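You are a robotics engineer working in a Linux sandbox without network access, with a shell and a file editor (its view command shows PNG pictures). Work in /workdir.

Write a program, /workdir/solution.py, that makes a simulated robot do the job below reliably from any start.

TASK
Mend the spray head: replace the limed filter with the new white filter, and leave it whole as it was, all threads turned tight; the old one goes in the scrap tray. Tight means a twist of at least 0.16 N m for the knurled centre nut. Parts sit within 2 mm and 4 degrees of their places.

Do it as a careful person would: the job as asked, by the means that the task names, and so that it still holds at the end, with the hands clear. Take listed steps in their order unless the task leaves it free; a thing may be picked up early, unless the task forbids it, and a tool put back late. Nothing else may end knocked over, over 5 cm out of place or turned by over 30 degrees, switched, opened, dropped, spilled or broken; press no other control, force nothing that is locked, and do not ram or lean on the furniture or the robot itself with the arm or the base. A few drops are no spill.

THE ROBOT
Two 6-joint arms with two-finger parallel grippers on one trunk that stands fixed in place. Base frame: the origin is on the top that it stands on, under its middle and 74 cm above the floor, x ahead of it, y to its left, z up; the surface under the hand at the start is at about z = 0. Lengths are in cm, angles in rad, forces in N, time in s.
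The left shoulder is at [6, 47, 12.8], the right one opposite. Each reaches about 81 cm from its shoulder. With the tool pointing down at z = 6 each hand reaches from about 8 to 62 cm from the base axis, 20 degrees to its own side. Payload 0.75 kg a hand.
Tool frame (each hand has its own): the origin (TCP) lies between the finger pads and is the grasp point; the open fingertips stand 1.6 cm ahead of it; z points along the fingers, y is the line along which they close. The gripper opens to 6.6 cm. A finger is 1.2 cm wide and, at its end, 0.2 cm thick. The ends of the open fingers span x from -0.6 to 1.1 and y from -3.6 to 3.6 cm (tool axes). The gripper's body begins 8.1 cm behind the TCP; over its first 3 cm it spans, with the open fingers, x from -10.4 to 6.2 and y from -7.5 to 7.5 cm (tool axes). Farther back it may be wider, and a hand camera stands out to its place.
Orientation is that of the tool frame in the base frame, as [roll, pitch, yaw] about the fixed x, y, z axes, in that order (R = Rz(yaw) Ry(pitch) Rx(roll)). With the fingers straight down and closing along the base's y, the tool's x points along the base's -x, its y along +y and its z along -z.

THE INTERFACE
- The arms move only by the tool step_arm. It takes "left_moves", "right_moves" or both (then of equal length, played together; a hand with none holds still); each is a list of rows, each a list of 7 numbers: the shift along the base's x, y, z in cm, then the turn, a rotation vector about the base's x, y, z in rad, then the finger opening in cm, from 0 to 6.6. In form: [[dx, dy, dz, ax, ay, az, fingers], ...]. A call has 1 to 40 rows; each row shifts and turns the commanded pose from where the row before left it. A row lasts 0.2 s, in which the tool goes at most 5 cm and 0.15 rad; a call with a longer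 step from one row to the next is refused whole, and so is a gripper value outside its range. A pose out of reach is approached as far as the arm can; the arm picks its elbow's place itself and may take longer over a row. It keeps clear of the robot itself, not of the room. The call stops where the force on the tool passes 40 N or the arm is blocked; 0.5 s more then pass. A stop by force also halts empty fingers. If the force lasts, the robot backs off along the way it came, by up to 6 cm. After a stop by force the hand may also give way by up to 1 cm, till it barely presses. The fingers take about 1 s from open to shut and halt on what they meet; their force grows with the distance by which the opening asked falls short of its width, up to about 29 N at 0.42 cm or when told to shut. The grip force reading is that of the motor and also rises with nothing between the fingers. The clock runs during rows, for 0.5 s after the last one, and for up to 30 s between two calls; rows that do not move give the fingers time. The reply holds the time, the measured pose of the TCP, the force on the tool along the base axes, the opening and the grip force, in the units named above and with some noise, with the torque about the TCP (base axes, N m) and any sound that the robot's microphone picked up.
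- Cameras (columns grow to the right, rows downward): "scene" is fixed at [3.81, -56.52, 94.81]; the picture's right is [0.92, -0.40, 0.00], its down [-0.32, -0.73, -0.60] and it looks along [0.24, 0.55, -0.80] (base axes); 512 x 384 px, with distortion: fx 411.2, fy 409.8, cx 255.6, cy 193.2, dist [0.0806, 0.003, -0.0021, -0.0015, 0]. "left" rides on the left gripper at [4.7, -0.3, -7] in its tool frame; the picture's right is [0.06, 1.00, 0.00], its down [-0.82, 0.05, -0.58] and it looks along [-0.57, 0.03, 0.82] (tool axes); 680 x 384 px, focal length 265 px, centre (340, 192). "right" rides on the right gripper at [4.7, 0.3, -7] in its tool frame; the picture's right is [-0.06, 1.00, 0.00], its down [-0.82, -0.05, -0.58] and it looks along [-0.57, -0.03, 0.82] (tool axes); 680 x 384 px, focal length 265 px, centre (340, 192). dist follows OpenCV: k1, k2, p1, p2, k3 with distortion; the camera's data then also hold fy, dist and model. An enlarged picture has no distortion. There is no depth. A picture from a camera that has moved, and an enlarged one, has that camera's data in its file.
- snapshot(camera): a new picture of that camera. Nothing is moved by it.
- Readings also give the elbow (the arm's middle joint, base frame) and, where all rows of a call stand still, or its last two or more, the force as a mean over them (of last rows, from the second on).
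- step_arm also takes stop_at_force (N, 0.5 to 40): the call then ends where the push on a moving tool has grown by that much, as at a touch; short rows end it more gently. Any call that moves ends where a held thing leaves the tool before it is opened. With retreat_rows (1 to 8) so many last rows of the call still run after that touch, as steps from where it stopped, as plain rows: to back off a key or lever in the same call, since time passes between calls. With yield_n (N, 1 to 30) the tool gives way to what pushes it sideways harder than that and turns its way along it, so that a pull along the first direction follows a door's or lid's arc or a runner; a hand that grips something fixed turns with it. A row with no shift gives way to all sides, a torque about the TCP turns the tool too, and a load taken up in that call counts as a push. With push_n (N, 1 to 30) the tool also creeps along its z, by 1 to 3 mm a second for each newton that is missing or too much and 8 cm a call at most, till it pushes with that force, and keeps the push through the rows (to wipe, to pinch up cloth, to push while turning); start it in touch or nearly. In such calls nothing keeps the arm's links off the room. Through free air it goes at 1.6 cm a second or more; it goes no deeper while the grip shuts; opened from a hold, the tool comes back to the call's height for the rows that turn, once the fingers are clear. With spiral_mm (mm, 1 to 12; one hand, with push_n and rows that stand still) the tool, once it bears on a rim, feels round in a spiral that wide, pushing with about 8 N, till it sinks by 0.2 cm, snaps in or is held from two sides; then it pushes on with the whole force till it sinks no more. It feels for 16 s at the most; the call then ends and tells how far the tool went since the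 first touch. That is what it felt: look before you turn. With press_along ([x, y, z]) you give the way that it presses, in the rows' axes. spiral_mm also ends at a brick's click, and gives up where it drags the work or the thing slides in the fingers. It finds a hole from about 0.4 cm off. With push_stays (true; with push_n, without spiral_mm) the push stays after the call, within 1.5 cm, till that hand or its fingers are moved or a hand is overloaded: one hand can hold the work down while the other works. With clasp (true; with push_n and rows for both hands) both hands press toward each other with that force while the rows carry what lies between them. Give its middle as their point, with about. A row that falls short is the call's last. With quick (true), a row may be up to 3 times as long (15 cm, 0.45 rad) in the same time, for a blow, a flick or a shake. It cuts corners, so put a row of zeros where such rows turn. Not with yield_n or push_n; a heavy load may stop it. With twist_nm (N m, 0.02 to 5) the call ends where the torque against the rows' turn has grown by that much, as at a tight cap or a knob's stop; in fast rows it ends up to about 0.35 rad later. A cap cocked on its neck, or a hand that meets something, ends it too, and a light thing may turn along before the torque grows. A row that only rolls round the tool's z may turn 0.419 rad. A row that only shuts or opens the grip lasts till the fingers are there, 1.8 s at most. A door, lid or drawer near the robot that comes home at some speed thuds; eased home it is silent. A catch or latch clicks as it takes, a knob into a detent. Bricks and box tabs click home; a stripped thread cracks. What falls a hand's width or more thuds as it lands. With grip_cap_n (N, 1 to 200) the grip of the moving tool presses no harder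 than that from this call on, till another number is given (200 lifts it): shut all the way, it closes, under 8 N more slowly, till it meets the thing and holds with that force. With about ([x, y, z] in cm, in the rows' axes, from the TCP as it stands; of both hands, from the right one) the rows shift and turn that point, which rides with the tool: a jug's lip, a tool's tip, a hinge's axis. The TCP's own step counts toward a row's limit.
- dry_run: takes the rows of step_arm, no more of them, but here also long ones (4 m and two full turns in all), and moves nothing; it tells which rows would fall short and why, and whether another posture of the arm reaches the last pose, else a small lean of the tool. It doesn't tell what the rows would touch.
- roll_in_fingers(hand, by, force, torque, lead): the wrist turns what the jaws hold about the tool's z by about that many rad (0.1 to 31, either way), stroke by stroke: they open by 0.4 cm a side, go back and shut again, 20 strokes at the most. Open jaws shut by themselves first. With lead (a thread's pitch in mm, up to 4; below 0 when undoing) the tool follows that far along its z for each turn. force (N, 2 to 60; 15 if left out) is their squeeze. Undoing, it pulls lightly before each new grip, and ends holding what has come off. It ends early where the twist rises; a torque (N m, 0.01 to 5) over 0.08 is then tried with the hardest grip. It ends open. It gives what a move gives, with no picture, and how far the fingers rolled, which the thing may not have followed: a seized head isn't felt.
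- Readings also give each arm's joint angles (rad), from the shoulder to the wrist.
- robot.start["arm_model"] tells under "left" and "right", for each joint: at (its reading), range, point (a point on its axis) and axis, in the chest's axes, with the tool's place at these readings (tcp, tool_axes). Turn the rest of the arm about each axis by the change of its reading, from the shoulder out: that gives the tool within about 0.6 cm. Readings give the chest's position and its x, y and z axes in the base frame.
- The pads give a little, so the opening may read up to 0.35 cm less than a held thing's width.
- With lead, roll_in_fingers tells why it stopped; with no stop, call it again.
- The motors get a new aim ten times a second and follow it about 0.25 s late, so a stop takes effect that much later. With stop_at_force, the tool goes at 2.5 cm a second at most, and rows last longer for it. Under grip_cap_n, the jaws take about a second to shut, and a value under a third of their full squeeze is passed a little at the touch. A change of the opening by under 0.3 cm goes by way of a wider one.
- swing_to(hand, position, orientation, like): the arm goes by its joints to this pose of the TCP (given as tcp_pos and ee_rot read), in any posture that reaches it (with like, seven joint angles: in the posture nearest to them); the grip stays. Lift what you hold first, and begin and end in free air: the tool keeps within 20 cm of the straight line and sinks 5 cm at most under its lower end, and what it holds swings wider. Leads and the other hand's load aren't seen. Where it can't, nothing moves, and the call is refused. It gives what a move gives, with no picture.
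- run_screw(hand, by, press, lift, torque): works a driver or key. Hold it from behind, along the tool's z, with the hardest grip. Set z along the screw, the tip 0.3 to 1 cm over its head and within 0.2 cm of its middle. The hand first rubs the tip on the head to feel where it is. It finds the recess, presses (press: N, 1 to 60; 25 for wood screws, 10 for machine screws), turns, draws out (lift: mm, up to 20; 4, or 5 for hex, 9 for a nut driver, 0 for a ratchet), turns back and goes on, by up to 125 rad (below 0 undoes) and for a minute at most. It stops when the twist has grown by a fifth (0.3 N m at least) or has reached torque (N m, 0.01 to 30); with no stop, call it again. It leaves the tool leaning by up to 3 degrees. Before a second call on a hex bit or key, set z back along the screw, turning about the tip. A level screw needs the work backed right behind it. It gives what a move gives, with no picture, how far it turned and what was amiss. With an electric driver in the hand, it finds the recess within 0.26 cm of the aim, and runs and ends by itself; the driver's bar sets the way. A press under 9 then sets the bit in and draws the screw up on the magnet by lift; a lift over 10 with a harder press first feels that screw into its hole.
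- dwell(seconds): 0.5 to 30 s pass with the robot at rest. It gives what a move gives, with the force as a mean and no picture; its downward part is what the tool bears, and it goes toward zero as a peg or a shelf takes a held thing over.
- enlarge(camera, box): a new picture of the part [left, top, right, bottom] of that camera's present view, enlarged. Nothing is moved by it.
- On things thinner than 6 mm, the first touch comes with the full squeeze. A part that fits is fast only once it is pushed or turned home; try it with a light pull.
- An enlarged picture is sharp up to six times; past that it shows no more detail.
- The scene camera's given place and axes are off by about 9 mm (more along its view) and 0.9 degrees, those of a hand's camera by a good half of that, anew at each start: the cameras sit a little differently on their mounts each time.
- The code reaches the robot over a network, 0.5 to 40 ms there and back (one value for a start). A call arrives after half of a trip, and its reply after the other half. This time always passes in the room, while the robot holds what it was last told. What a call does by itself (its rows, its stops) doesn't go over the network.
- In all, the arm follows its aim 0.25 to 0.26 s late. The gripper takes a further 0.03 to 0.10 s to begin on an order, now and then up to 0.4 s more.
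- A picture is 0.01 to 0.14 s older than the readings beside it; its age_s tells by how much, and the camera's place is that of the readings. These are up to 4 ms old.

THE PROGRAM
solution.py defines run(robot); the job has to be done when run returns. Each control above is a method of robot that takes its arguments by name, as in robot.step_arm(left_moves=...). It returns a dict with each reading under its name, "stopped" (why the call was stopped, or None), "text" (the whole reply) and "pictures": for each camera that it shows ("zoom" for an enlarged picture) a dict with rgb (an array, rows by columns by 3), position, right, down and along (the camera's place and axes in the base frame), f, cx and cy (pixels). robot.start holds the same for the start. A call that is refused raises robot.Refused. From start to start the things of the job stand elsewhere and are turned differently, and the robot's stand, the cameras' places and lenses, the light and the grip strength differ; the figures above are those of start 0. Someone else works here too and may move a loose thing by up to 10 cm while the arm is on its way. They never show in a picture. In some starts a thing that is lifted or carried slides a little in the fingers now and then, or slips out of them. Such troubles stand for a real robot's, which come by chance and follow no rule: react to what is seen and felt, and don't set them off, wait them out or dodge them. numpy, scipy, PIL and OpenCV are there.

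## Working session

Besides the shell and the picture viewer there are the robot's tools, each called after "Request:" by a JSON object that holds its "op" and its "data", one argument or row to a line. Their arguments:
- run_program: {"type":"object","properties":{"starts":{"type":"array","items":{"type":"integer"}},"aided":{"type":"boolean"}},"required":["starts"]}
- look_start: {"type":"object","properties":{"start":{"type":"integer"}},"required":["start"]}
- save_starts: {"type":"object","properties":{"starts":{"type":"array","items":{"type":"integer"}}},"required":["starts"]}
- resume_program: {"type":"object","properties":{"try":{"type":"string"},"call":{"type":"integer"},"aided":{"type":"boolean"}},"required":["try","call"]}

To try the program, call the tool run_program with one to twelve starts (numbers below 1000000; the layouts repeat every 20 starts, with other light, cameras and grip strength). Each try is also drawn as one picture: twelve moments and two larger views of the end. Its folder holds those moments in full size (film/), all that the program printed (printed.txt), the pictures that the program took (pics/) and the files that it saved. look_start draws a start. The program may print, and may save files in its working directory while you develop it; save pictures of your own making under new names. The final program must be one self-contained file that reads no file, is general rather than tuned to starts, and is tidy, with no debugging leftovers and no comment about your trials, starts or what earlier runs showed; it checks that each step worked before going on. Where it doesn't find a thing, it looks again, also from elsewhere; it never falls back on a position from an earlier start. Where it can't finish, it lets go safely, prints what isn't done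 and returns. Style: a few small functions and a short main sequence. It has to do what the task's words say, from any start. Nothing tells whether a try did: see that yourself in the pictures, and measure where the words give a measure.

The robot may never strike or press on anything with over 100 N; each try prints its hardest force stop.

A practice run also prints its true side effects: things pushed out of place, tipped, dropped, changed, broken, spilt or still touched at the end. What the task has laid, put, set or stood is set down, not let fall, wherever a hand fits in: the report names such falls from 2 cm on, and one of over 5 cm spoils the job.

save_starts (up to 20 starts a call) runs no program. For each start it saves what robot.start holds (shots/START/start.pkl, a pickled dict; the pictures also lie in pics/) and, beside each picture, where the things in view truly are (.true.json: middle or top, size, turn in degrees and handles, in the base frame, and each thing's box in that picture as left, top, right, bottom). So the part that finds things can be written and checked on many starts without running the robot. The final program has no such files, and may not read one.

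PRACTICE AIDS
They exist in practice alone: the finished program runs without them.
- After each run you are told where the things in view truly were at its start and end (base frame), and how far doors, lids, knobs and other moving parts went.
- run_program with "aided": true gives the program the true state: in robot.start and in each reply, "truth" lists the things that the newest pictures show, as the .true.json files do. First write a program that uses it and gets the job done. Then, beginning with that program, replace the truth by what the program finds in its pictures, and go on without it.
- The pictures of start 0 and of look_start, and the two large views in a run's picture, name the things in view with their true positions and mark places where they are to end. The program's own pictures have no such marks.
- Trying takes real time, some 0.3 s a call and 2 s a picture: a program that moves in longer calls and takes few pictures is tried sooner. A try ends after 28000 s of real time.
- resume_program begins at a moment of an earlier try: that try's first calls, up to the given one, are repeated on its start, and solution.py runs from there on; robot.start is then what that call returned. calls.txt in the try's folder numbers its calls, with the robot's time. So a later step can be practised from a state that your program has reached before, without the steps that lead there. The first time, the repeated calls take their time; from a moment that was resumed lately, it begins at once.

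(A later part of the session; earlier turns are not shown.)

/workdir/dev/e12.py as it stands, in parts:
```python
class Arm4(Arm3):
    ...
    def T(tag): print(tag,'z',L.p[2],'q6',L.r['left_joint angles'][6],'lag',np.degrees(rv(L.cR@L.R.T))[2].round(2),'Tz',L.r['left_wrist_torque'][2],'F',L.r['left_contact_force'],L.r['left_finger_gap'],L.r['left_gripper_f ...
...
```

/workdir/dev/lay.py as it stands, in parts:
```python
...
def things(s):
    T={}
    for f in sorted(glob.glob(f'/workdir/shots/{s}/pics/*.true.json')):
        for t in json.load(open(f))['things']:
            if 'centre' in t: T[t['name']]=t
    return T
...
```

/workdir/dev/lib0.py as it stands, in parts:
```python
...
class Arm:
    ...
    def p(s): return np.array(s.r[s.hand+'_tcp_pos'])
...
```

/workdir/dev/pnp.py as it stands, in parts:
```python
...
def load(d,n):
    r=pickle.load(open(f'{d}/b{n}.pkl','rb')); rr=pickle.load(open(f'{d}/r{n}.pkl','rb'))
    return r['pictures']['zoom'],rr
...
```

```bash
cd /workdir && cat > src/b_vision.py <<'E'

# ---------------------------------------------------------------- pictures

class View:
    """A picture and the pose of its camera. Colours are brightness, blueness and greenness against the table's."""

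    def __init__(self, picture, position, axes):
        self.position, self.axes = position, axes
        self.f, self.middle = picture['f'], np.array([picture['cx'], picture['cy']]) - 0.5
        self.barrel = picture['dist'][0] if 'dist' in picture else 0.0
        red, green, blue = cv2.split(np.log(cv2.GaussianBlur(picture['rgb'].astype(np.float32), (0, 0), 0.9) + 12))
        tone = cv2.merge([(red + green + blue) / 3, blue - red, 2 * (green - red)])
        some = tone[::4, ::4].reshape(-1, 3)
        wood = some[(some[:, 0] > 4.4) & (some[:, 1] < -0.36) & (some[:, 2] > -0.9)]
        self.tone = tone - (np.median(wood, 0) if len(wood) else np.float32([4.9, -0.6, -0.45]))

    def pixels(self, points):
        local = (points - self.position) @ self.axes
        flat = local[..., :2] / np.maximum(local[..., 2:], 0.1)
        if self.barrel:
            flat = flat * (1 + self.barrel * np.minimum((flat ** 2).sum(-1, keepdims=True), 1))
        return flat * self.f + self.middle

    def scale(self, points):
        """Pixels per cm at these points."""
        return self.f / np.maximum((points - self.position) @ self.axes[:, 2], 0.1)

    def sample(self, pixels):
        """Colours at pixels of shape (rows, columns, 2); NaN off the picture."""
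        return np.concatenate([
            cv2.remap(self.tone, chunk.astype(np.float32), None, cv2.INTER_LINEAR, borderValue=(np.nan,) * 3)
            for chunk in np.array_split(pixels, 1 + len(pixels) // 30000)])

    def colours(self, points):
        return self.sample(self.pixels(points))


def axes_of(picture):
    return np.stack([picture['right'], picture['down'], picture['along']], 1)


def coloured(colours, limits):
    return ((colours > limits[0]) & (colours < limits[1])).all(-1)


def circle(radius, z=0.0, count=48):
    """An outline: rows of a point and the direction of the edge there."""
    angle = np.linspace(0, 2 * np.pi, count, endpoint=False)
    spoke = np.c_[np.cos(angle), np.sin(angle), 0 * angle]
    return np.hstack([radius * spoke + UP * z, np.cross(UP, spoke)])


def line(start, way, count=12):
    share = np.linspace(0.15, 0.85, count)[:, None]
    return np.hstack([start + share * way, np.tile(way / np.linalg.norm(way), (count, 1))])


def placed(outline, centre, axes=np.eye(3)):
    return np.hstack([outline[:, :3] @ axes.T + centre, outline[:, 3:] @ axes.T])


def across(view, outline):
    """For each point of an outline, the direction across it in the picture."""
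    along = view.pixels(outline[:, :3] + 0.01 * outline[:, 3:]) - view.pixels(outline[:, :3])
    return along[:, ::-1] * [1, -1] / np.linalg.norm(along, axis=1, keepdims=True)


def contrast(a, b):
    """Hue counts most: chrome sides mirror the table, and only top faces differ from it in hue."""
    return np.nan_to_num(np.linalg.norm((a - b) * [0.5, 1, 1], axis=-1))


def best_place(view, outline, centres, width):
    """Of many places for an outline, the one that puts most of it on edges."""
    scores = []
    for chunk in np.array_split(centres, 1 + len(centres) // 2000):
        pixels = view.pixels(chunk[:, None] + outline[:, :3])
        aside = across(view, placed(outline, chunk[0])) * max(1.5, width * view.scale(chunk[0]))
        scores.append(np.tanh(contrast(view.sample(pixels + aside), view.sample(pixels - aside)) / 0.25).mean(1))
    return centres[np.concatenate(scores).argmax()]


class Edges:
    """The picture's strongest edge beside each point of an outline."""

    def __init__(self, view, outline, reach):
        pixels = view.pixels(outline[:, :3])
        self.across, self.scale = across(view, outline), view.scale(outline[:, :3])
        offsets = np.linspace(-1, 1, 29) * np.maximum(reach * self.scale, 2.5)[:, None]
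        track = pixels[:, None] + offsets[..., None] * self.across[:, None]
        step = contrast(view.sample(track + self.across[:, None]), view.sample(track - self.across[:, None]))
        best = (step * np.exp(-np.linspace(-1, 1, 29) ** 2)).argmax(1, keepdims=True)
        height = np.take_along_axis(step, best, 1)
        peak = np.maximum(step - height / 2, 0) * (np.abs(offsets - np.take_along_axis(offsets, best, 1)) < 2.5)
        self.found = pixels + self.across * ((peak * offsets).sum(1) / (peak.sum(1) + 1e-9))[:, None]
        self.weight = np.clip(height[:, 0] / 0.05 - 0.5, 0, 1)

    def misses(self, pixels):
        """How far, in cm, these pixels lie off the edges."""
        return ((pixels - self.found) * self.across).sum(1) / self.scale


def fit_outline(view, outline, centre, slack):
    """Shift and turn an outline onto the picture's edges; slack is how free each of the six ways is.

    Returns its centre, its axes and the share of it that lies on edges.
    """
    def pose(change):
        return placed(outline, centre + change[:3], turn(change[3:]))

    def misses(change):
        return np.r_[edges.weight * edges.misses(view.pixels(pose(change)[:, :3])) / 0.02, change / slack]

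    change = np.zeros(6)
    for reach in (0.2, 0.14, 0.1, 0.08):
        edges = Edges(view, pose(change), reach)
        change = least_squares(misses, change, loss='cauchy', x_scale=slack, max_nfev=20).x
    near = np.abs(edges.misses(view.pixels(pose(change)[:, :3]))) < np.maximum(0.04, 0.8 / edges.scale)
    return centre + change[:3], turn(change[3:]), np.mean(near * edges.weight)


def find_face(view, part, guess, reach, lean=0.02):
    """The middle and the axes of a part's top face within reach (x, y, z) of guess, or None."""
    step = max(0.1, 1 / view.scale(guess))
    centres = grid(guess, reach, (step, step, 0.4))
    face = circle((part.radius + part.bore) / 2, count=12)[:, :3]
    centres = centres[coloured(view.colours(centres[:, None] + face), part.colour).mean(1) > 0.6]
    if len(centres):
        centre = best_place(view, part.outline[::2], centres, 0.8 * step)
        centre, axes, share = fit_outline(view, part.outline, centre, (1, 1, 0.5, lean, lean, 1e-4))
        if share > 0.55:
            return centre, axes
    return None


def find_patch(view, colour, z, area):
    """The middle of the largest patch of a colour on the bench, if its area lies within the given range."""
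    cells = at(BENCH, z)
    mask = coloured(view.colours(cells), colour).astype(np.uint8)
    count, labels = cv2.connectedComponents(cv2.dilate(mask, np.ones((7, 7), np.uint8)))
    patch = max((cells[(labels == label) & (mask > 0)] for label in range(count)), key=len)
    return patch.mean(0) if area[0] < len(patch) * CELL ** 2 < area[1] else None


def find_leaflet(view):
    """The middle of the leaflet's foot and the direction in which it leans back, or None."""
    along = np.linspace(-1, 1, 15) * (LEAFLET_HALF - 1.5)
    paper = np.array([(d, y, LEAFLET_SLOPE * d) for d in (0.3, 0.7) for y in along])
    table = np.array([(-0.9, y, 0) for y in along] + [(0, y * (LEAFLET_HALF + 1.5), 0) for y in (-1, 1)] * 3)
    feet = grid((42, 10, 0), (24, 36, 0), (0.5, 1.5, 1))
    found = []
    for yaw in np.arange(-0.6, 0.61, 0.04):
        axes = turn(UP * yaw)
        score = (coloured(view.colours(feet[:, None] + paper @ axes.T), WHITE).mean(1)
                 * coloured(view.colours(feet[:, None] + table @ axes.T), WOOD).mean(1))
        found.append((score.max(), feet[score.argmax()], axes))
    score, foot, axes = max(found, key=lambda entry: entry[0])
    return (foot, axes) if score > 0.2 else None
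E
cat > src/a_base.py <<'E'
"""Mend the spray head: take it apart, swap the filter, and screw it together again.

Lengths are in cm, angles in rad. Poses are in the base frame, with the table top at z = 0.
"""
import cv2
import numpy as np
from scipy.optimize import least_squares
from scipy.spatial.transform import Rotation

UP = np.array([0.0, 0.0, 1.0])

# Lower and upper limits of brightness, blueness and greenness, against those of the table.
WOOD = ((-0.5, -0.2, -0.22), (0.35, 0.17, 0.17))
WHITE = ((0.0, 0.25, 0.1), (2, 0.85, 0.8))
GREY = ((-3, 0.2, 0.12), (2, 0.95, 0.75))
TAN = ((-0.8, 0.03, 0.08), (0.5, 0.5, 0.6))
RED = ((-2, -2, -3), (0.3, 0.0, -0.6))
BLUE = ((-1.2, 0.85, 0.6), (1, 3, 3))
LIGHT_BLUE = ((-0.45, 0.9, 0.85), (1, 3, 3))

LEAFLET_HALF, LEAFLET_SLOPE = 21.0, 1.96
CELL = 0.5


class Stuck(Exception):
    """A step that did not work."""


def turn(vector):
    return Rotation.from_rotvec(vector).as_matrix()


def turn_between(start, end):
    return Rotation.from_matrix(end @ start.T).as_rotvec()


def down(yaw):
    """Tool axes with the fingers straight down."""
    return turn(UP * yaw) @ np.diag([-1.0, 1.0, -1.0])


def yaw_of(axes):
    return np.arctan2(-axes[1, 0], -axes[0, 0])


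def at(place, z):
    return np.asarray(place, float) * [1, 1, 0] + UP * z


def apart(a, b):
    """Distance in the table's plane."""
    return np.linalg.norm(np.asarray(a)[..., :2] - np.asarray(b)[..., :2], axis=-1)


def lattice(centre, reach, steps):
    lines = [c + s * np.arange(-int(r / s), int(r / s) + 1) for c, r, s in zip(centre, reach, steps)]
    return np.stack(np.meshgrid(*lines, indexing='ij'), -1)


def grid(centre, reach, steps):
    """Points round centre; reach is the half extent along each axis."""
    return lattice(centre, reach, steps).reshape(-1, 3)


BENCH = lattice((22, 0, 0), (30, 42, 0), (CELL, CELL, 1))[:, :, 0]


class Part:
    """A ring-shaped part. seat is the height of its foot in the head, grip that of the TCP over its foot."""

    def __init__(self, name, colour, radius, bore, height, seat, grip):
        self.name, self.colour, self.radius, self.bore = name, colour, radius, bore
        self.height, self.seat, self.grip = height, seat, grip
        self.outline = np.vstack([circle(radius), circle(bore, count=24)])
        self.foot = None

    @property
    def top(self):
        return self.foot + UP * self.height
E
cat > dev/vt.py <<'E'
import pickle,sys,glob,time,os
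from PIL import Image
exec(open('/workdir/src/a_base.py').read()); exec(open('/workdir/src/b_vision.py').read())
np.set_printoptions(precision=3,suppress=True,linewidth=170)
sys.path.insert(0,'/workdir/dev'); from lay import things
def ld(f):
    r=pickle.load(open(f,'rb')); return list(r['pictures'].values())[0], r
def given(pic): return View(pic,np.array(pic['position']),axes_of(pic))
def draw(pic,view,outs,name=None,scale=1):
    im=cv2.resize(pic['rgb'],None,fx=scale,fy=scale,interpolation=cv2.INTER_CUBIC).copy()
    for i,o in enumerate(outs):
        for u,v in (view.pixels(o[:,:3])+.5)*scale-.5:
            if abs(u)<5000 and abs(v)<5000: cv2.circle(im,(int(u*16),int(v*16)),16,[(255,0,0),(0,255,0),(255,0,255),(0,255,255)][i%4],-1,cv2.LINE_AA,4)
    if name: Image.fromarray(im).save(name)
    return im
def sheet(ims,cols,name='/workdir/pics/m.png'):
    h=max(i.shape[0] for i in ims); w=max(i.shape[1] for i in ims); W=np.zeros((h*((len(ims)+cols-1)//cols),w*cols,3),np.uint8)
    for k,i in enumerate(ims): W[k//cols*h:k//cols*h+i.shape[0],k%cols*w:k%cols*w+i.shape[1]]=i
    Image.fromarray(W).save(name)
E
cat > dev/t_scene.py <<'E'
exec(open('/workdir/dev/vt.py').read())
new=Part('new',LIGHT_BLUE,1.65,.55,2.5,7.8,2.3)
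head=Part('head',GREY,1.35,.425,1.4,11.8,1.9); head.outline=np.vstack([head.outline,circle(2.75,-1.4)])
rd=lambda a:None if a is None else np.round(a[:2],1)
for s in range(40):
    r=pickle.load(open(f'shots/{s}/start.pkl','rb')); T=things(s); v=given(r['pictures']['scene']); t=time.time()
    h=at(T['spray rose']['centre'],13.2); vi=find_patch(v,BLUE,2.5,(20,250))
    hs=find_face(v,head,h,(4,4,0))
    sh=0 if hs is None else at(h-hs[0],0); v.position=v.position+sh
    tr=find_patch(v,RED,1.5,(40,220)); lf=find_leaflet(v); f=find_face(v,new,np.array([22,0,2.5]),(26,36,0))
    L=T['leaflet']; ya=np.radians(L['yaw']+90); foot=at(L['centre'],0)-9.65*np.array([np.cos(ya),np.sin(ya),0])
    print(s,'vice',rd(None if vi is None else vi-h),'shift',rd(None if hs is None else sh),'tray',rd(tr-T['scrap tray']['centre']) if tr is not None and 'scrap tray' in T else (rd(tr),'scrap tray' in T),'leaf',lf and (rd(lf[0]-foot),round(float(np.arctan2(lf[1][1,0],lf[1][0,0])-ya),2)),'new',f and rd(f[0]-T['white filter']['centre']),round(time.time()-t,1))
E
python3 dev/t_scene.py
```

```text
0 vice [-0.9  2. ] shift None tray (array([21.3, -4.3]), False) leaf (array([0.7, 8.2]), -0.04) new [1.8 8.6] 3.3
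1 vice [-2.1 -1.3] shift [0.8 0. ] tray [0.5 0.7] leaf (array([0.8, 2.6]), -0.02) new None 2.6
2 vice [-1.5 -3.7] shift [0.4 2.4] tray [0.8 1.1] leaf (array([ 0.5, -0.1]), -0.03) new [2.8 2.8] 2.9
3 vice [-2.4 -2. ] shift [2.5 2.9] tray [1.6 3.1] leaf (array([2. , 4.6]), -0.04) new [4.1 7.1] 2.6
4 vice [-1.  -1.4] shift [2.5 0.8] tray [ 4.2 -2.2] leaf (array([ 4. , -2.3]), -0.01) new [ 5.1 -2.8] 2.1
5 vice [ 0.1 -0.5] shift [-2.8 -1.6] tray [-1.  -1.7] leaf (array([-0.5,  0.6]), -0.02) new [-1.2 -1.5] 1.7
6 vice [-2.1 -2.4] shift [0.7 0.2] tray (array([18.8, -7.5]), False) leaf (array([-0.2, -0.2]), 0.02) new [1.9 3.6] 1.9
7 vice [-2.4 -3.2] shift [1.6 2.3] tray [1.5 1. ] leaf (array([-1. , -5.1]), -0.02) new [3.7 2.1] 2.1
8 vice [-1.6  2.4] shift [ 3.6 -4.5] tray [ 4.1 -4. ] leaf (array([  1.4, -23.8]), 0.01) new [ -3.1 -11.9] 2.8
9 vice [ 0.2 -1.2] shift [0.3 0.9] tray [2.4 2.3] leaf (array([2.7, 5.5]), -0.01) new [1.6 1.8] 3.1
10 vice [-2.3  0.8] shift [-0.3  0.9] tray (array([20. , -6.8]), False) leaf (array([-1.4,  0.1]), 0.0) new [ 1.8 -0.2] 2.7
11 vice [-3.5 -1.3] shift [1.2 0.5] tray [0.3 0.7] leaf (array([-0.3,  0.3]), 0.01) new [2.9 7.4] 2.6
12 vice [-1.6  1.5] shift [ 2.4 -1.5] tray [ 3.1 -1.7] leaf (array([ 3. , -1.8]), -0.05) new [ 4.1 -3.9] 2.6
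13 vice [-3. -1.] shift [2.6 0.6] tray (None, True) leaf (array([ 0.8, -1.6]), 0.01) new [0.6 0.6] 2.6
14 vice [-0.8 -1.2] shift [ 2.6 -1.1] tray (array([ 25.4, -15.6]), False) leaf (array([ 4.2, -2.4]), -0.02) new [ 5.8 -3.6] 2.8
15 vice [-0.8  0.3] shift [ 0.5 -0.3] tray (array([ 17.5, -10.1]), False) leaf (array([1.5, 0.7]), -0.01) new [4.1 3.5] 2.7
16 vice [-0.9  2.3] shift [ 2.9 -2.8] tray [ 4.6 -1.8] leaf (array([ 4.1, -0.4]), 0.0) new [ 6.3 -2.9] 3.0
17 vice [-1.7 -1.6] shift [1.  1.1] tray [1.5 1. ] leaf (array([1.5, 2.6]), -0.01) new [3.  1.6] 2.9
18 vice [-0.7  3.4] shift [-0.3 -2.3] tray [0.5 0.4] leaf (array([0.1, 0.3]), 0.01) new [ 3.  -3.1] 2.7
19 vice [-2.1  1.2] shift [ 4.9 -2.6] tray [ 4.6 -3.2] leaf (array([ 4.7, -8.1]), -0.03) new [ 5.6 -4.1] 2.7
20 vice [-2.  -0.7] shift [ 5.1 -1.1] tray (array([ 26.5, -12.3]), False) leaf (array([  7.7, -26.3]), -0.0) new [ 9.6 -6.6] 2.6
21 vice [-0.7  2.1] shift [-1.8  1.9] tray [-2.1  2.1] leaf (array([-1.7, -1.9]), 0.02) new [-1.3  1.3] 2.4
22 vice [-2.6 -1.6] shift [0.3 0.1] tray [0.3 0.3] leaf (array([-1. , -0.1]), 0.01) new [5.7 2.9] 2.3
23 vice [-2.6 -1. ] shift [3.1 3. ] tray [2.2 3.9] leaf (array([2.5, 6.1]), -0.04) new [4.  7.1] 2.7
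24 vice [-1.6 -3.5] shift [-0.4  0.6] tray [-1.1  0.9] leaf (array([ 8.5, 29.2]), -0.65) new [1.2 3.9] 2.4
25 vice [ 0.6 -1.5] shift [-2.1 -0.1] tray [0.5 0.4] leaf (array([-0. , -0.9]), -0.02) new [2.8 1.7] 2.3
26 vice [-0.8  3.4] shift [ 0.  -1.5] tray (array([18.5, -7.7]), False) leaf (array([ 0.3, -0.2]), -0.02) new [ 1.3 -2.8] 2.5
27 vice [ 2.  -0.2] shift [-1.7 -0.4] tray [1.8 0.5] leaf (array([3.5, 3.9]), -0.06) new [1.  0.7] 2.3
28 vice [-2.5 -3.1] shift None tray [ 0.2 -0.6] leaf (array([-0.6,  0.2]), 0.01) new [3.6 4.2] 2.5
29 vice [-0.8 -0.5] shift [1.4 1.3] tray [2.7 3.1] leaf (array([2.7, 2.5]), -0.01) new [2.1 2.8] 2.4
30 vice [-0.8 -0.8] shift [ 0.3 -0.1] tray (array([22.3, -6. ]), False) leaf (array([1.6, 0.1]), 0.0) new [3.4 4. ] 2.4
31 vice [-1.1  1.1] shift [ 2.5 -1.4] tray [ 3.5 -2.8] leaf (array([ 4.2, -5.7]), -0.03) new [ 7.5 -4.8] 2.5
32 vice [1.2 1.3] shift [-0.6 -1.4] tray [ 3.9 -3. ] leaf (array([ 3. , -1.8]), 0.03) new [ 4.  -3.4] 2.6
33 vice [-1.6 -1. ] shift [4.2 3.7] tray [5. 5.] leaf (array([ 4.8, 20.9]), -0.03) new [9.  8.5] 2.6
34 vice [-1.7  2.1] shift [-1.4  1.2] tray (array([ 20. , -11.2]), False) leaf (array([22.7, 32.1]), 0.06) new [-1.6  1.6] 2.3
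35 vice [-0.1  2. ] shift [-1.6  0.4] tray (array([ 15.1, -11.5]), False) leaf (array([ -2. , -20.3]), -0.01) new [ 0.7 -1.2] 2.6
36 vice [-3.9 -1.3] shift [5.3 0.5] tray [ 3.2 -2.3] leaf (array([ 3.6, -3.4]), 0.0) new [ 3.5 -2.5] 2.6
37 vice [0.2 1.1] shift None tray [2.6 0.8] leaf (array([ 3. , -0.4]), -0.01) new None 2.0
38 vice [-3.7 -4.3] shift [2.  2.6] tray [0.6 0.8] leaf (array([-0.4,  0.3]), 0.01) new [2.8 3.7] 2.4
39 vice [0.  1.3] shift [ 1.  -1.7] tray (array([28.6, -3.4]), False) leaf (array([ 3.2, -5.1]), 0.01) new [ 4.5 -3.4] 2.2
```

```bash
cd /workdir && python3 - <<'E'
s=open('src/b_vision.py').read()
s=s.replace("""        return np.r_[edges.weight * edges.misses(view.pixels(pose(change)[:, :3])) / 0.02, change / slack]
""","""        off = edges.misses(view.pixels(pose(change)[:, :3])) / np.maximum(0.02, 0.5 / edges.scale)
        return np.r_[edges.weight * off / (1 + off ** 2) ** 0.4, change / slack]
""")
s=s.replace("least_squares(misses, change, loss='cauchy', x_scale=slack, max_nfev=20).x","least_squares(misses, change, x_scale=slack, max_nfev=20).x")
s=s.replace("(1, 1, 0.5, lean, lean, 1e-4))","(1, 1, reach[2] / 2 + 0.01, lean, lean, 1e-4))")
open('src/b_vision.py','w').write(s)
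E
python3 dev/t_scene.py | sed 's/array//g'
```

```text
0 vice [-0.9  2. ] shift None tray (([21.3, -4.3]), False) leaf (([0.7, 8.2]), -0.04) new [0.1 4.5] 2.6
1 vice [-2.1 -1.3] shift [ 0.7 -0.1] tray [0.4 0.5] leaf (([ 0.3, -0.4]), 0.02) new None 1.9
2 vice [-1.5 -3.7] shift [0.  1.9] tray [0.4 0.6] leaf (([0.5, 1.4]), -0.03) new [0.1 0.1] 2.2
3 vice [-2.4 -2. ] shift [0.9 0.6] tray [0.1 0.8] leaf (([0.5, 1.6]), -0.04) new [0.3 0.3] 2.4
4 vice [-1.  -1.4] shift [-0.9  2.2] tray [ 0.9 -0.8] leaf (([ 1. , -0.8]), 0.03) new [-0.1 -0. ] 2.3
5 vice [ 0.1 -0.5] shift [-1.6 -0.7] tray [ 0.1 -0.8] leaf (([0.5, 0.6]), -0.02) new [-0.1 -0.6] 2.2
6 vice [-2.1 -2.4] shift [0.7 0.3] tray (([18.9, -7.4]), False) leaf (([-0.2, -0.2]), 0.02) new [0.2 0.1] 2.4
7 vice [-2.4 -3.2] shift [0.8 1.8] tray [0.7 0.5] leaf (([-1.5, -5.1]), -0.02) new [0.3 0.3] 2.2
8 vice [-1.6  2.4] shift [ 0.4 -0.9] tray [ 0.8 -0.4] leaf (([ -1.1, -19.3]), 0.01) new None 2.4
9 vice [ 0.2 -1.2] shift [-1.8 -1.3] tray [0.3 0. ] leaf (([0.7, 2.5]), -0.01) new [0.2 0.1] 2.5
10 vice [-2.3  0.8] shift [1.  0.2] tray (([21.3, -7.5]), False) leaf (([-0.4,  0.1]), 0.0) new [-0.1 -0. ] 2.5
11 vice [-3.5 -1.3] shift [1.2 0.6] tray [0.3 0.8] leaf (([-0.3,  0.3]), 0.01) new [ 0.1 -0. ] 2.3
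12 vice [-1.6  1.5] shift [0.2 0.3] tray [0.9 0.1] leaf (([ 1. , -0.3]), -0.05) new [-0.2 -0. ] 2.1
13 vice [-3. -1.] shift [ 1.7 -0.2] tray (None, True) leaf (([ 0.3, -1.6]), 0.01) new [-0.3 -0.2] 2.2
14 vice [-0.8 -1.2] shift [-1.1  0.9] tray (([ 21.7, -13.6]), False) leaf (([ 0.7, -0.9]), -0.02) new [ 0.1 -0.1] 2.6
15 vice [-0.8  0.3] shift [-0.9 -2. ] tray (([ 16.1, -11.8]), False) leaf (([0.5, 0.7]), -0.01) new [ 0.3 -0.4] 2.2
16 vice [-0.9  2.3] shift [-0.8 -1.8] tray [ 0.9 -0.8] leaf (([0.1, 1.1]), 0.0) new [ 0.2 -0.3] 2.7
17 vice [-1.7 -1.6] shift [0.1 0.4] tray [0.6 0.3] leaf (([ 0.5, -0.4]), 0.03) new [0.4 0.3] 2.6
18 vice [-0.7  3.4] shift [-0.4 -2.2] tray [0.3 0.4] leaf (([0.1, 0.3]), -0.03) new [0.5 0.2] 2.8
19 vice [-2.1  1.2] shift [ 0.4 -0. ] tray [ 0.1 -0.6] leaf (([ 0.2, -6.6]), -0.03) new [-0.3  0.1] 2.3
20 vice [-2.  -0.7] shift [0.1 1.6] tray (([21.6, -9.6]), False) leaf (([  2.7, -23.3]), -0.0) new [-0.  -0.3] 2.7
21 vice [-0.7  2.1] shift [ 0.5 -0.2] tray [ 0.2 -0. ] leaf (([ 0.8, -1.9]), 0.02) new [ 0.5 -0.4] 2.1
22 vice [-2.6 -1.6] shift [1.2 0.7] tray [1.2 1. ] leaf (([ 0. , -0.1]), -0.03) new [0.4 0.5] 2.4
23 vice [-2.6 -1. ] shift [ 0.8 -0.5] tray [-0.2  0.5] leaf (([0. , 1.6]), -0.04) new [0.  0.5] 2.6
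24 vice [-1.6 -3.5] shift [0.3 1.6] tray [-0.4  2. ] leaf (([0. , 0.7]), -0.01) new [0.2 0.3] 2.5
25 vice [ 0.6 -1.5] shift [-2.1  0.1] tray [0.5 0.5] leaf (([-0. , -0.9]), -0.02) new [0.1 0.2] 2.6
26 vice [-0.8  3.4] shift [ 0.  -1.5] tray (([18.5, -7.6]), False) leaf (([ 0.3, -0.2]), -0.02) new [0.2 0.3] 2.7
27 vice [ 2.  -0.2] shift [-3.4 -1.6] tray [ 0.1 -0.7] leaf (([ 0.5, -0.6]), -0.02) new [-0.8 -0.6] 2.6
28 vice [-2.5 -3.1] shift [1.2 1.8] tray [1.4 1.2] leaf (([0.4, 1.7]), 0.01) new [ 0.1 -0.1] 2.9
29 vice [-0.8 -0.5] shift [-1.2 -1.9] tray [ 0.1 -0.2] leaf (([0.7, 2.5]), -0.05) new [-0.2  0.3] 2.9
30 vice [-0.8 -0.8] shift [-0.6 -1.2] tray (([21.6, -7.2]), False) leaf (([ 0.6, -1.4]), 0.0) new [0.5 0.1] 2.6
31 vice [-1.1  1.1] shift [-1.   1.1] tray [-0.1 -0.2] leaf (([ 0.7, -4.2]), -0.03) new [0.3 0.1] 2.9
32 vice [1.2 1.3] shift [-2.7  0.4] tray [ 1.8 -1.2] leaf (([ 1. , -0.3]), 0.03) new [ 0.7 -0.4] 3.0
33 vice [-1.6 -1. ] shift [-0.  -0.8] tray [0.8 0.5] leaf (([ 0.3, 13.4]), -0.03) new [ 0.3 -0.2] 2.6
34 vice [-1.7  2.1] shift None tray (([ 21.4, -12.4]), False) leaf (([24.2, 29.1]), 0.06) new None 2.4
35 vice [-0.1  2. ] shift [-1.  -0.3] tray (([ 15.8, -12.2]), False) leaf (([ -0.5, -18.8]), 0.03) new [ 0.2 -0.3] 2.6
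36 vice [-3.9 -1.3] shift [2.1 2.2] tray [ 0.1 -0.6] leaf (([ 0.6, -1.9]), 0.0) new [-0.5 -0.1] 2.7
37 vice [0.2 1.1] shift None tray [2.6 0.8] leaf (([ 3. , -0.4]), -0.01) new None 2.2
38 vice [-3.7 -4.3] shift [2.2 2.8] tray [0.8 1. ] leaf (([-0.4,  0.3]), 0.01) new [0.5 0.5] 2.9
39 vice [0.  1.3] shift [-1.3 -0.3] tray (([26.3, -1.9]), False) leaf (([ 0.7, -3.6]), 0.01) new [ 0.3 -0.2] 2.6
```

```bash
cd /workdir && cat > dev/t_s2.py <<'E'
exec(open('/workdir/dev/vt.py').read())
ims=[]
for s in (0,20,34,37,35,33):
    r=pickle.load(open(f'shots/{s}/start.pkl','rb')); p=r['pictures']['scene']; v=given(p); ims.append(p['rgb'])
    m=np.zeros_like(p['rgb'])
    for c,k in ((WOOD,(150,100,0)),(WHITE,(255,255,255)),(RED,(255,0,0)),(BLUE,(0,0,255)),(LIGHT_BLUE,(0,255,255))): m[coloured(v.tone,c)]=k
    ims.append(m)
sheet(ims,4)
E
python3 dev/t_s2.py
```

```text
(no output)
```

View /workdir/pics/m.png

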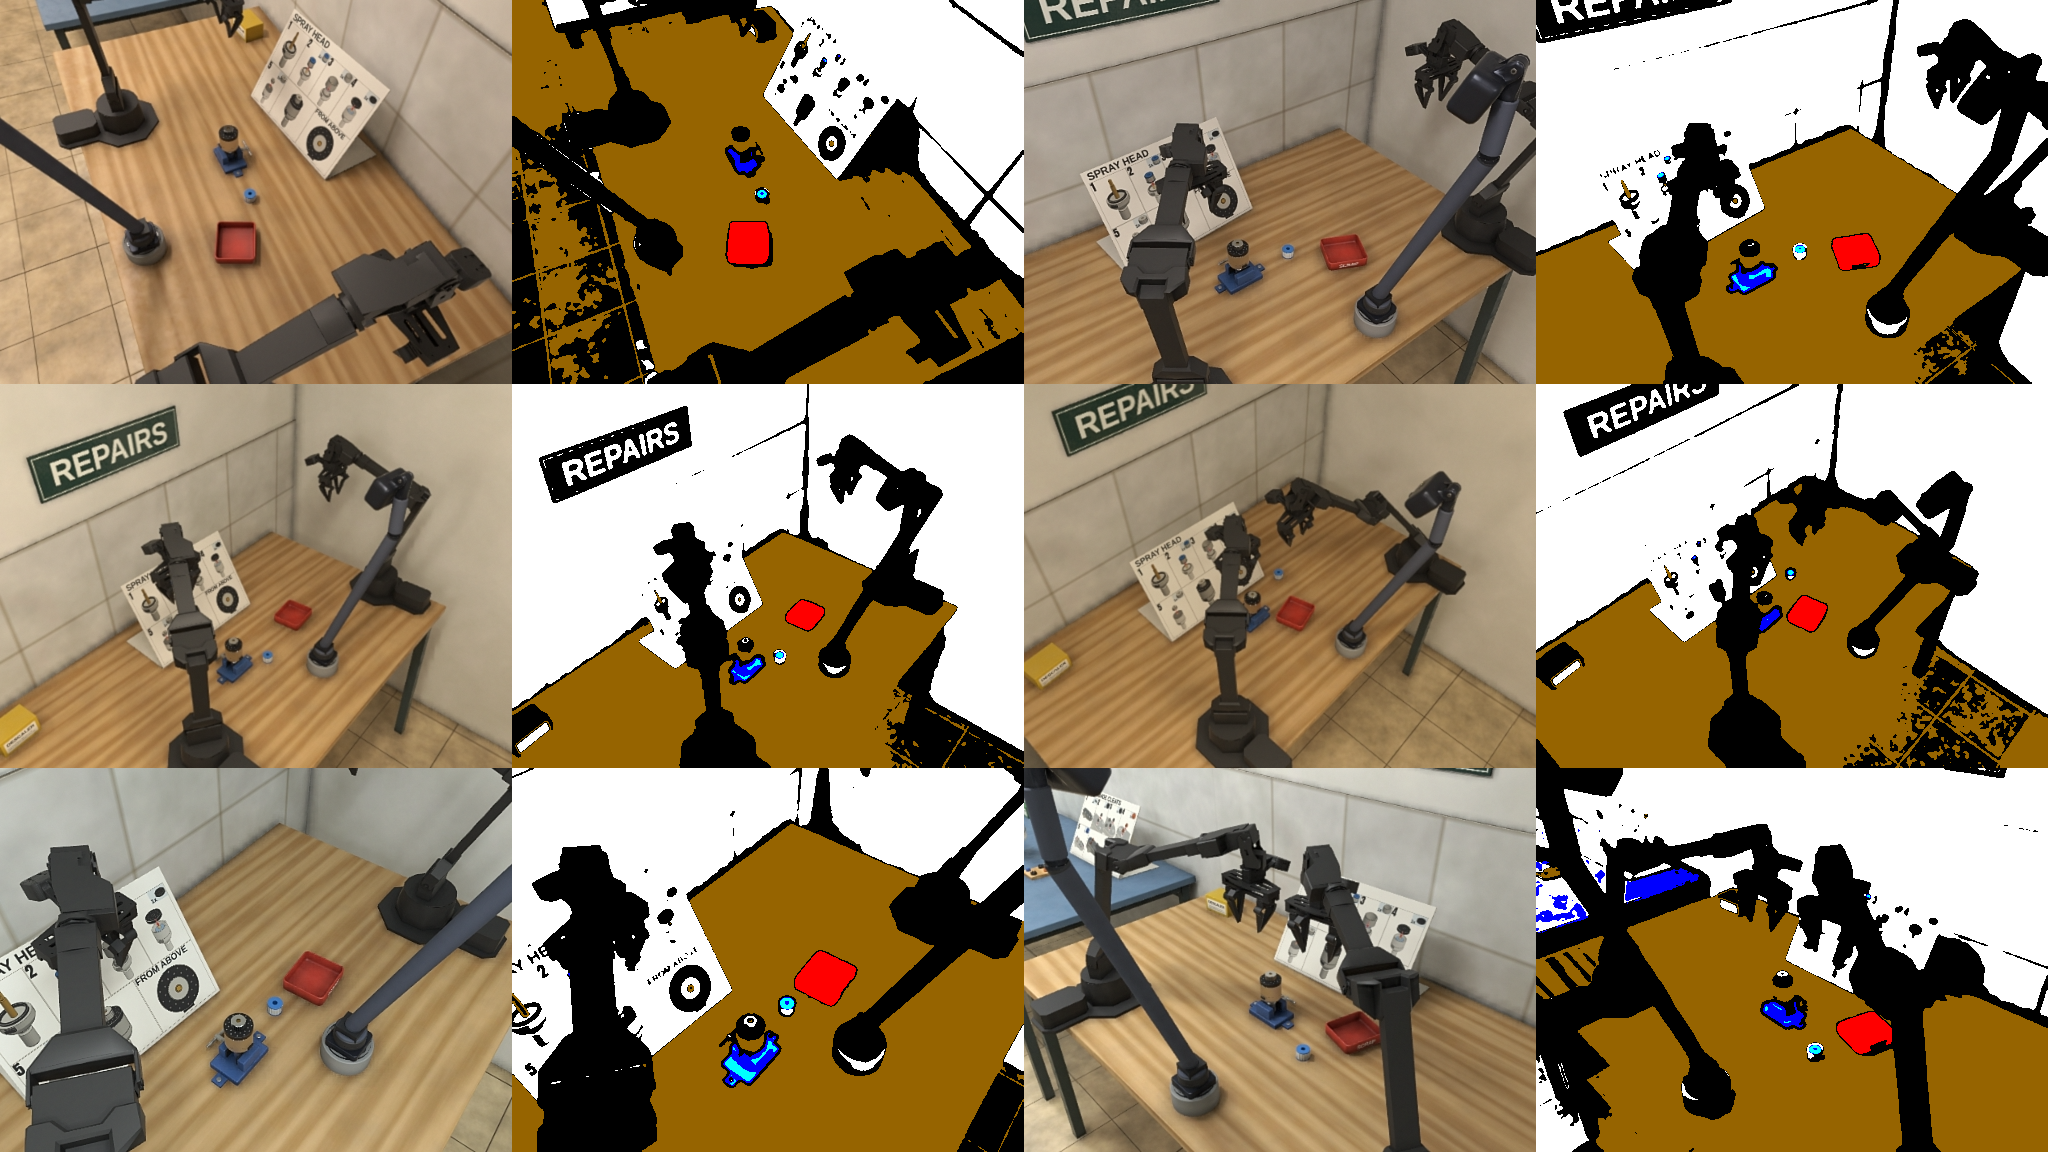

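```bash
cd /workdir && python3 - <<'E'
s=open('src/b_vision.py').read()
a=s.index('def find_leaflet')
s=s[:a]+'''def find_leaflet(view):
    """The middle of the leaflet's foot and its axes, x being the way it leans back; None if it isn't seen."""
    def whiteness(points):
        colours = view.colours(feet[:, None] + points @ axes.T)
        return np.mean(1.0 * coloured(colours, WHITE) - coloured(colours, WOOD), 1)

    along = np.linspace(-1, 1, 15) * (LEAFLET_HALF - 1)
    paper = np.array([(0.5, y, 0.5 * LEAFLET_SLOPE) for y in along])
    front = np.array([(-0.8, y, 0) for y in along])
    ends = np.array([(0.2, y * (LEAFLET_HALF + 1.5), 0) for y in (-1, 1)])
    feet = grid((40, 10, 0), (20, 33, 0), (0.5, 1.5, 1))
    found = []
    for yaw in np.arange(-0.6, 0.61, 0.04):
        axes = turn(UP * yaw)
        score = np.minimum(whiteness(paper), -whiteness(front)) - 0.8 * np.maximum(whiteness(ends), -0.2)
        found.append((score.max(), feet[score.argmax()], axes))
    score, foot, axes = max(found, key=lambda entry: entry[0])
    return (foot, axes) if score > 0.4 else None


def find_fingers(view, opening):
    """How far the fingertips seem shifted in a view that is given in the tool's frame, or None."""
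    lines = []
    for side in (-1, 1):
        corner = np.array([FINGER_X + 0.52, side * opening / 2, FINGER_TIP])
        width = np.array([-1.04, 0, 0])
        lines += [line(corner, width), line(corner + width, np.array([-0.35, 0, -2])),
                  line(corner - [0, side * 0.08, 0], np.array([0.44, side * 0.77, -2]))]
    outline = np.vstack(lines)
    guess = best_place(view, outline[::3], grid((0, 0, 0), (1.5, 1.3, 1.9), (0.11, 0.11, 0.11)), 0.09)
    shift, _, share = fit_outline(view, outline, guess, (1, 1, 1, 0.003, 0.003, 0.003))
    return shift if share > 0.75 else None
'''
open('src/b_vision.py','w').write(s)
s=open('src/a_base.py').read()
s=s.replace("CELL = 0.5\n","CELL = 0.5\nFINGER_X, FINGER_TIP, WIDE_OPEN = 0.27, 1.6, 6.6\n")
open('src/a_base.py','w').write(s)
E
cat > src/c_arm.py <<'E'


# ---------------------------------------------------------------- arms

class Chain:
    """The kinematics of an arm's six joints."""

    JOINTS = [0, 1, 3, 4, 5, 6]

    def __init__(self, start, hand):
        model, chest = start['arm_model'][hand], np.array(start['chest position'])
        self.zero, points, axes = (np.array(model[key])[self.JOINTS] for key in ('at', 'point', 'axis'))
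        self.points, self.axes = points + chest, axes / np.linalg.norm(axes, axis=1, keepdims=True)
        self.tcp = model['tcp'] + chest
        self.tool = Rotation.from_matrix(np.transpose(model['tool_axes'])).as_matrix()

    def pose(self, angles):
        """The TCP, the tool's axes and the Jacobian."""
        rotation, shift, points, axes = np.eye(3), np.zeros(3), [], []
        for point, axis, step in zip(self.points, self.axes, turn(self.axes * (angles - self.zero)[:, None])):
            points.append(rotation @ point + shift)
            axes.append(rotation @ axis)
            rotation, shift = rotation @ step, shift + rotation @ (point - step @ point)
        tcp = rotation @ self.tcp + shift
        return tcp, rotation @ self.tool, np.hstack([np.cross(axes, tcp - points), axes]).T

    def solve(self, place, axes, angles):
        """The joint angles for a pose, in the posture of the given ones."""
        for _ in range(60):
            tcp, tool, jacobian = self.pose(angles)
            change = np.linalg.solve(jacobian, np.r_[place - tcp, turn_between(tool, axes)])
            angles = angles + change / max(1, np.abs(change).max() / 0.3)
            if np.abs(change).max() < 1e-6:
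                return np.r_[angles[:5], (angles[5] + np.pi) % (2 * np.pi) - np.pi]
        raise Stuck('a place is out of reach')


class Arm:
    """An arm with its camera. tcp and axes are its readings, corrected by the calibration."""

    FRICTION = np.array([2, 16, 8, 3, 7, 6]) * 1e-3
    ROLL_LIMIT = 2.9

    def __init__(self, robot, hand):
        self.robot, self.hand, self.chain = robot, hand, Chain(robot.start, hand)
        self.shoulder = self.chain.points[0]
        self.side = np.sign(self.shoulder[1])
        self.offsets, self.rise, self.calibrated = np.zeros(6), 0.0, False
        self.sag = np.array([0, 0, -0.01, 0, 0, 0])
        self.opening, self.held = WIDE_OPEN, None
        self.read(robot.start)
        self.aim = self.tcp, self.axes
        self.picture = robot.start['pictures'][hand]
        self.lens = (self.picture['position'] - self.tcp) @ self.axes
        self.lens_axes = self.axes.T @ axes_of(self.picture)

    def read(self, reply):
        self.measured = np.array(reply[f'{self.hand}_tcp_pos']), Rotation.from_euler(
            'xyz', reply[f'{self.hand}_ee_rot']).as_matrix()
        self.angles = self.chain.solve(*self.measured, np.array(reply[f'{self.hand}_joint angles'])[Chain.JOINTS])
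        self.gap = reply[f'{self.hand}_finger_gap']
        self.lift = reply[f'{self.hand}_contact_force'][2]
        self.twist = reply[f'{self.hand}_wrist_torque'][2]
        self.tcp, self.axes = self.true_pose(self.angles)

    def true_pose(self, angles):
        tcp, axes, _ = self.chain.pose(angles + self.offsets)
        return tcp + UP * self.rise, axes

    def calibrate(self, sightings, z):
        """Fit the joints' offsets so that sightings (angles, point in the tool's frame) of a mark at height z agree.

        Returns the mark's place and how far the sightings still scatter.
        """
        def misses(values):
            self.offsets, self.rise = values[:6], values[6]
            found = []
            for angles, point in sightings:
                tcp, axes = self.true_pose(angles)
                ray = point - self.lens
                off = point + np.cross(values[7:10], point - UP * FINGER_TIP) - (at(values[10:], z) - tcp) @ axes
                found.append(off - 0.8 * ray * (off @ ray) / (ray @ ray))
            return np.concatenate(found)

        spread = np.array([0.01, 0.015, 0.02, 0.05, 0.05, 0.05, 0.4, 0.008, 0.008, 0.008, 100, 100, 1])
        values = least_squares(lambda values: np.r_[misses(values) / 0.03, values / spread],
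                               np.zeros(13), x_scale=spread).x
        scatter = np.abs(misses(values)).max()
        swing = turn(values[7:10])
        self.lens, self.lens_axes = UP * FINGER_TIP + swing @ (self.lens - UP * FINGER_TIP), swing @ self.lens_axes
        self.tcp, self.axes = self.true_pose(self.angles)
        return at(values[10:], z), scatter
E
cat >> dev/vt.py <<'E'
exec(open('/workdir/src/c_arm.py').read())
class FakeRobot:
    def __init__(s,n): s.start=pickle.load(open(f'/workdir/shots/{n}/start.pkl','rb'))
def reading_from_pic(A,pic):
    ax=axes_of(pic)@A.lens_axes0.T; tcp=np.array(pic['position'])-ax@A.lens0
    A.angles=A.chain.solve(tcp,Rotation.from_matrix(ax).as_matrix(),A.chain.zero); A.tcp,A.axes=A.true_pose(A.angles)
def hand_view(A,pic): return View(pic,A.tcp+A.axes@A.lens,A.axes@A.lens_axes)
def offline_arm(n,hand='left'):
    R=FakeRobot(n); A=Arm(R,hand); A.lens0,A.lens_axes0=A.lens.copy(),A.lens_axes.copy()
    sh=find_fingers(View(A.picture,A.lens,A.lens_axes),6.6); A.lens=A.lens-sh; return A
E
cat > dev/t_cal.py <<'E'
exec(open('/workdir/dev/vt.py').read())
head=Part('head',GREY,1.35,.425,1.4,11.8,1.9); head.outline=np.vstack([head.outline,circle(2.72,-1.4)])
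for n,d,pat in ((1,'017_start1','h?'),(16,'005_start16','[br]*'),(0,'005_start0','[br]*')):
    A=offline_arm(n); print(n,'lens',A.lens,A.lens0); h=at(things(n)['spray rose']['centre'],13.2); S=[]; ims=[]; PP=[]
    for f in sorted(glob.glob(f'runs/{d}/{pat}.pkl')):
        pic,r=ld(f); reading_from_pic(A,pic); v=hand_view(A,pic); t=time.time()
        o=find_face(v,head,h,(3,3,1.2),lean=.06)
        if o is None: print(f,'none'); continue
        S.append((A.angles,(o[0]-A.tcp)@A.axes)); PP.append(pic); ims.append(draw(pic,v,[placed(head.outline,*o)])[::2,::2])
        print(f.split('/')[-1],(A.tcp-h).round(1),round(yaw_of(A.axes),1),o[0]-h,np.degrees(o[1][:2,2]).round(1),round(time.time()-t,2))
    p,sc=A.calibrate(S,13.2); print('cal',p-h,sc,np.degrees(A.offsets).round(2),A.rise,A.lens)
    for (q,pt),pic in zip(S,PP):
        A.angles=q; A.tcp,A.axes=A.true_pose(q); o=find_face(hand_view(A,pic),head,p,(.5,.5,.4),lean=.06); print('   ',o[0]-p,np.degrees(o[1][:2,2]).round(1))
    if n==1: sheet(ims,3)
E
python3 dev/t_cal.py
```

```text
1 lens [ 4.045 -0.269 -5.913] [ 4.748 -0.286 -6.931]
h0.pkl [ 0.2 -0.1 12.3] 0.0 [-0.831  0.184  0.585] [4.5 1.6] 0.38
h1.pkl [-0.1  0.1  4.8] 0.0 [-0.513  0.35   0.446] [5.2 1.5] 0.3
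h2.pkl [-0.3  0.   6.3] -1.2 [-0.623  0.21   0.526] [4.6 0.7] 0.37
h3.pkl [0.1 0.1 6.5] 1.2 [-0.78   0.364  0.412] [5.4 3. ] 0.39
runs/017_start1/h4.pkl none
runs/017_start1/h5.pkl none
cal [1.311 1.471 0.   ] 0.037395298239055644 [ 0.    0.44  0.26 -5.15  1.08  1.02] -0.11141638639863749 [ 3.992 -0.194 -5.944]
    [ 0.003  0.002 -0.008] [ 0.9 -0.7]
    [ 0.07   0.012 -0.1  ] [ 1.2 -0.9]
    [ 0.019 -0.019 -0.07 ] [ 1.  -2.6]
    [-0.036 -0.008  0.007] [0.6 0.8]
16 lens [ 4.983 -0.642 -6.968] [ 4.695 -0.263 -6.959]
b0.pkl [-0.2  0.1  6.1] 0.0 [-0.009  0.085  0.268] [ 2.3 -0.1] 0.27
b1.pkl [-0.3  0.2 10.7] 0.0 [ 0.18   0.075 -0.197] [ 0.9 -1.4] 0.34
b10.pkl [0.  0.1 4.9] -0.0 [0.01  0.106 0.228] [2.  1.1] 0.31
b11.pkl [-0.2  0.2  5.6] -0.0 [-0.073  0.055  0.215] [ 2.8 -0.5] 0.31
b12.pkl [-0.1 -0.   4.7] -0.0 [0.06  0.1   0.213] [ 1.6 -0.2] 0.31
b13.pkl [-0.3  0.2  5.7] -0.0 [ 0.154  0.054 -0.166] [0.9 1.8] 0.33
b14.pkl [-0.1 -0.   4.8] -0.0 [0.04  0.16  0.118] [ 1.7 -0.6] 0.32
b15.pkl [-8.  -0.   5.1] -0.0 [ 0.151 -0.559 -0.203] [-0.6  0.1] 0.42
b16.pkl [-13.8   0.2   5.1] -0.0 [ 0.072 -1.079 -0.177] [-0.2 -0. ] 0.52
runs/005_start16/b17.pkl none
runs/005_start16/b18.pkl none
b19.pkl [-7.9 -7.7  5.8] 0.3 [ 0.812 -0.563 -0.139] [-1.   0.1] 0.39
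b2.pkl [-0.2  0.1 16.7] 0.0 [0.179 0.146 0.041] [1.7 1.2] 0.36
runs/005_start16/b20.pkl none
runs/005_start16/b21.pkl none
b22.pkl [-12.2  14.4   5.4] -0.7 [-1.193 -0.981 -0.205] [-1.5  0.4] 0.45
b23.pkl [-0.2  0.3  5.7] -0.0 [-0.033  0.095  0.292] [ 2.5 -0.4] 0.32
b3.pkl [-0.1  0.1  4.9] 0.0 [ 0.193  0.093 -0.169] [1.7 0.2] 0.27
b4.pkl [-0.   0.1  4.9] 0.8 [0.025 0.042 0.265] [1.4 1.8] 0.33
b5.pkl [-0.1  0.1  5.2] 1.6 [ 0.051  0.251 -0.229] [1.2 0.3] 0.25
b6.pkl [-0.   0.   5.1] 0.0 [-0.008  0.089  0.235] [2.3 0.3] 0.23
b7.pkl [-0.1  0.   5.1] -0.8 [-0.003  0.136  0.259] [ 1.8 -1.6] 0.25
b8.pkl [-0.1  0.2  5.3] -1.6 [0.008 0.17  0.361] [ 2.4 -2. ] 0.29
b9.pkl [-0.2  0.2  5.5] -2.2 [0.049 0.145 0.315] [-1.6 -1.7] 0.24Traceback (most recent call last):
  File "/workdir/dev/t_cal.py", line 6, in <module>
    pic,r=ld(f); reading_from_pic(A,pic); v=hand_view(A,pic); t=time.time()
          ~~^^^
  File "<string>", line 7, in ld
IndexError: list index out of range
```

```bash
cd /workdir && cat > dev/t_rad.py <<'E'
exec(open('/workdir/dev/vt.py').read())
# radial profiles round the head axis at given heights, averaged over views
ims=[]
for n,d,fs in ((1,'017_start1',['h1','h3']),(16,'005_start16',['b0','b3']),(0,'005_start0',['b0','b3'])):
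    A=offline_arm(n); h=at(things(n)['spray rose']['centre'],13.2)
    for f in fs:
        pic,r=ld(f'runs/{d}/{f}.pkl'); reading_from_pic(A,pic); v=hand_view(A,pic)
        nut=Part('nut',GREY,1.3,.425,1.4,11.8,1.9); o=find_face(v,nut,h,(2,2,1.2),lean=.06)
        u,w=v.pixels(o[0]).astype(int); k=int(3.3*v.scale(o[0])); print(f,o[0]-h,v.scale(o[0]))
        im=pic['rgb'][max(0,w-k):w+k,max(0,u-k):u+k]; ims.append(cv2.resize(im,None,fx=600/im.shape[1],fy=600/im.shape[1],interpolation=cv2.INTER_CUBIC))
sheet(ims,3)
E
python3 dev/t_rad.py
```

```text
h1 [-0.71   0.315  0.921] 52.91919246867775
h3 [-0.822  0.129  0.989] 46.64742831704125
b0 [-0.185  0.068  0.664] 38.53647916440073
b3 [-0.159  0.036  0.561] 39.13005563135534
b0 [-0.459 -0.089  0.675] 39.932285241360766
b3 [-0.477 -0.104  0.615] 40.52076095403693
```

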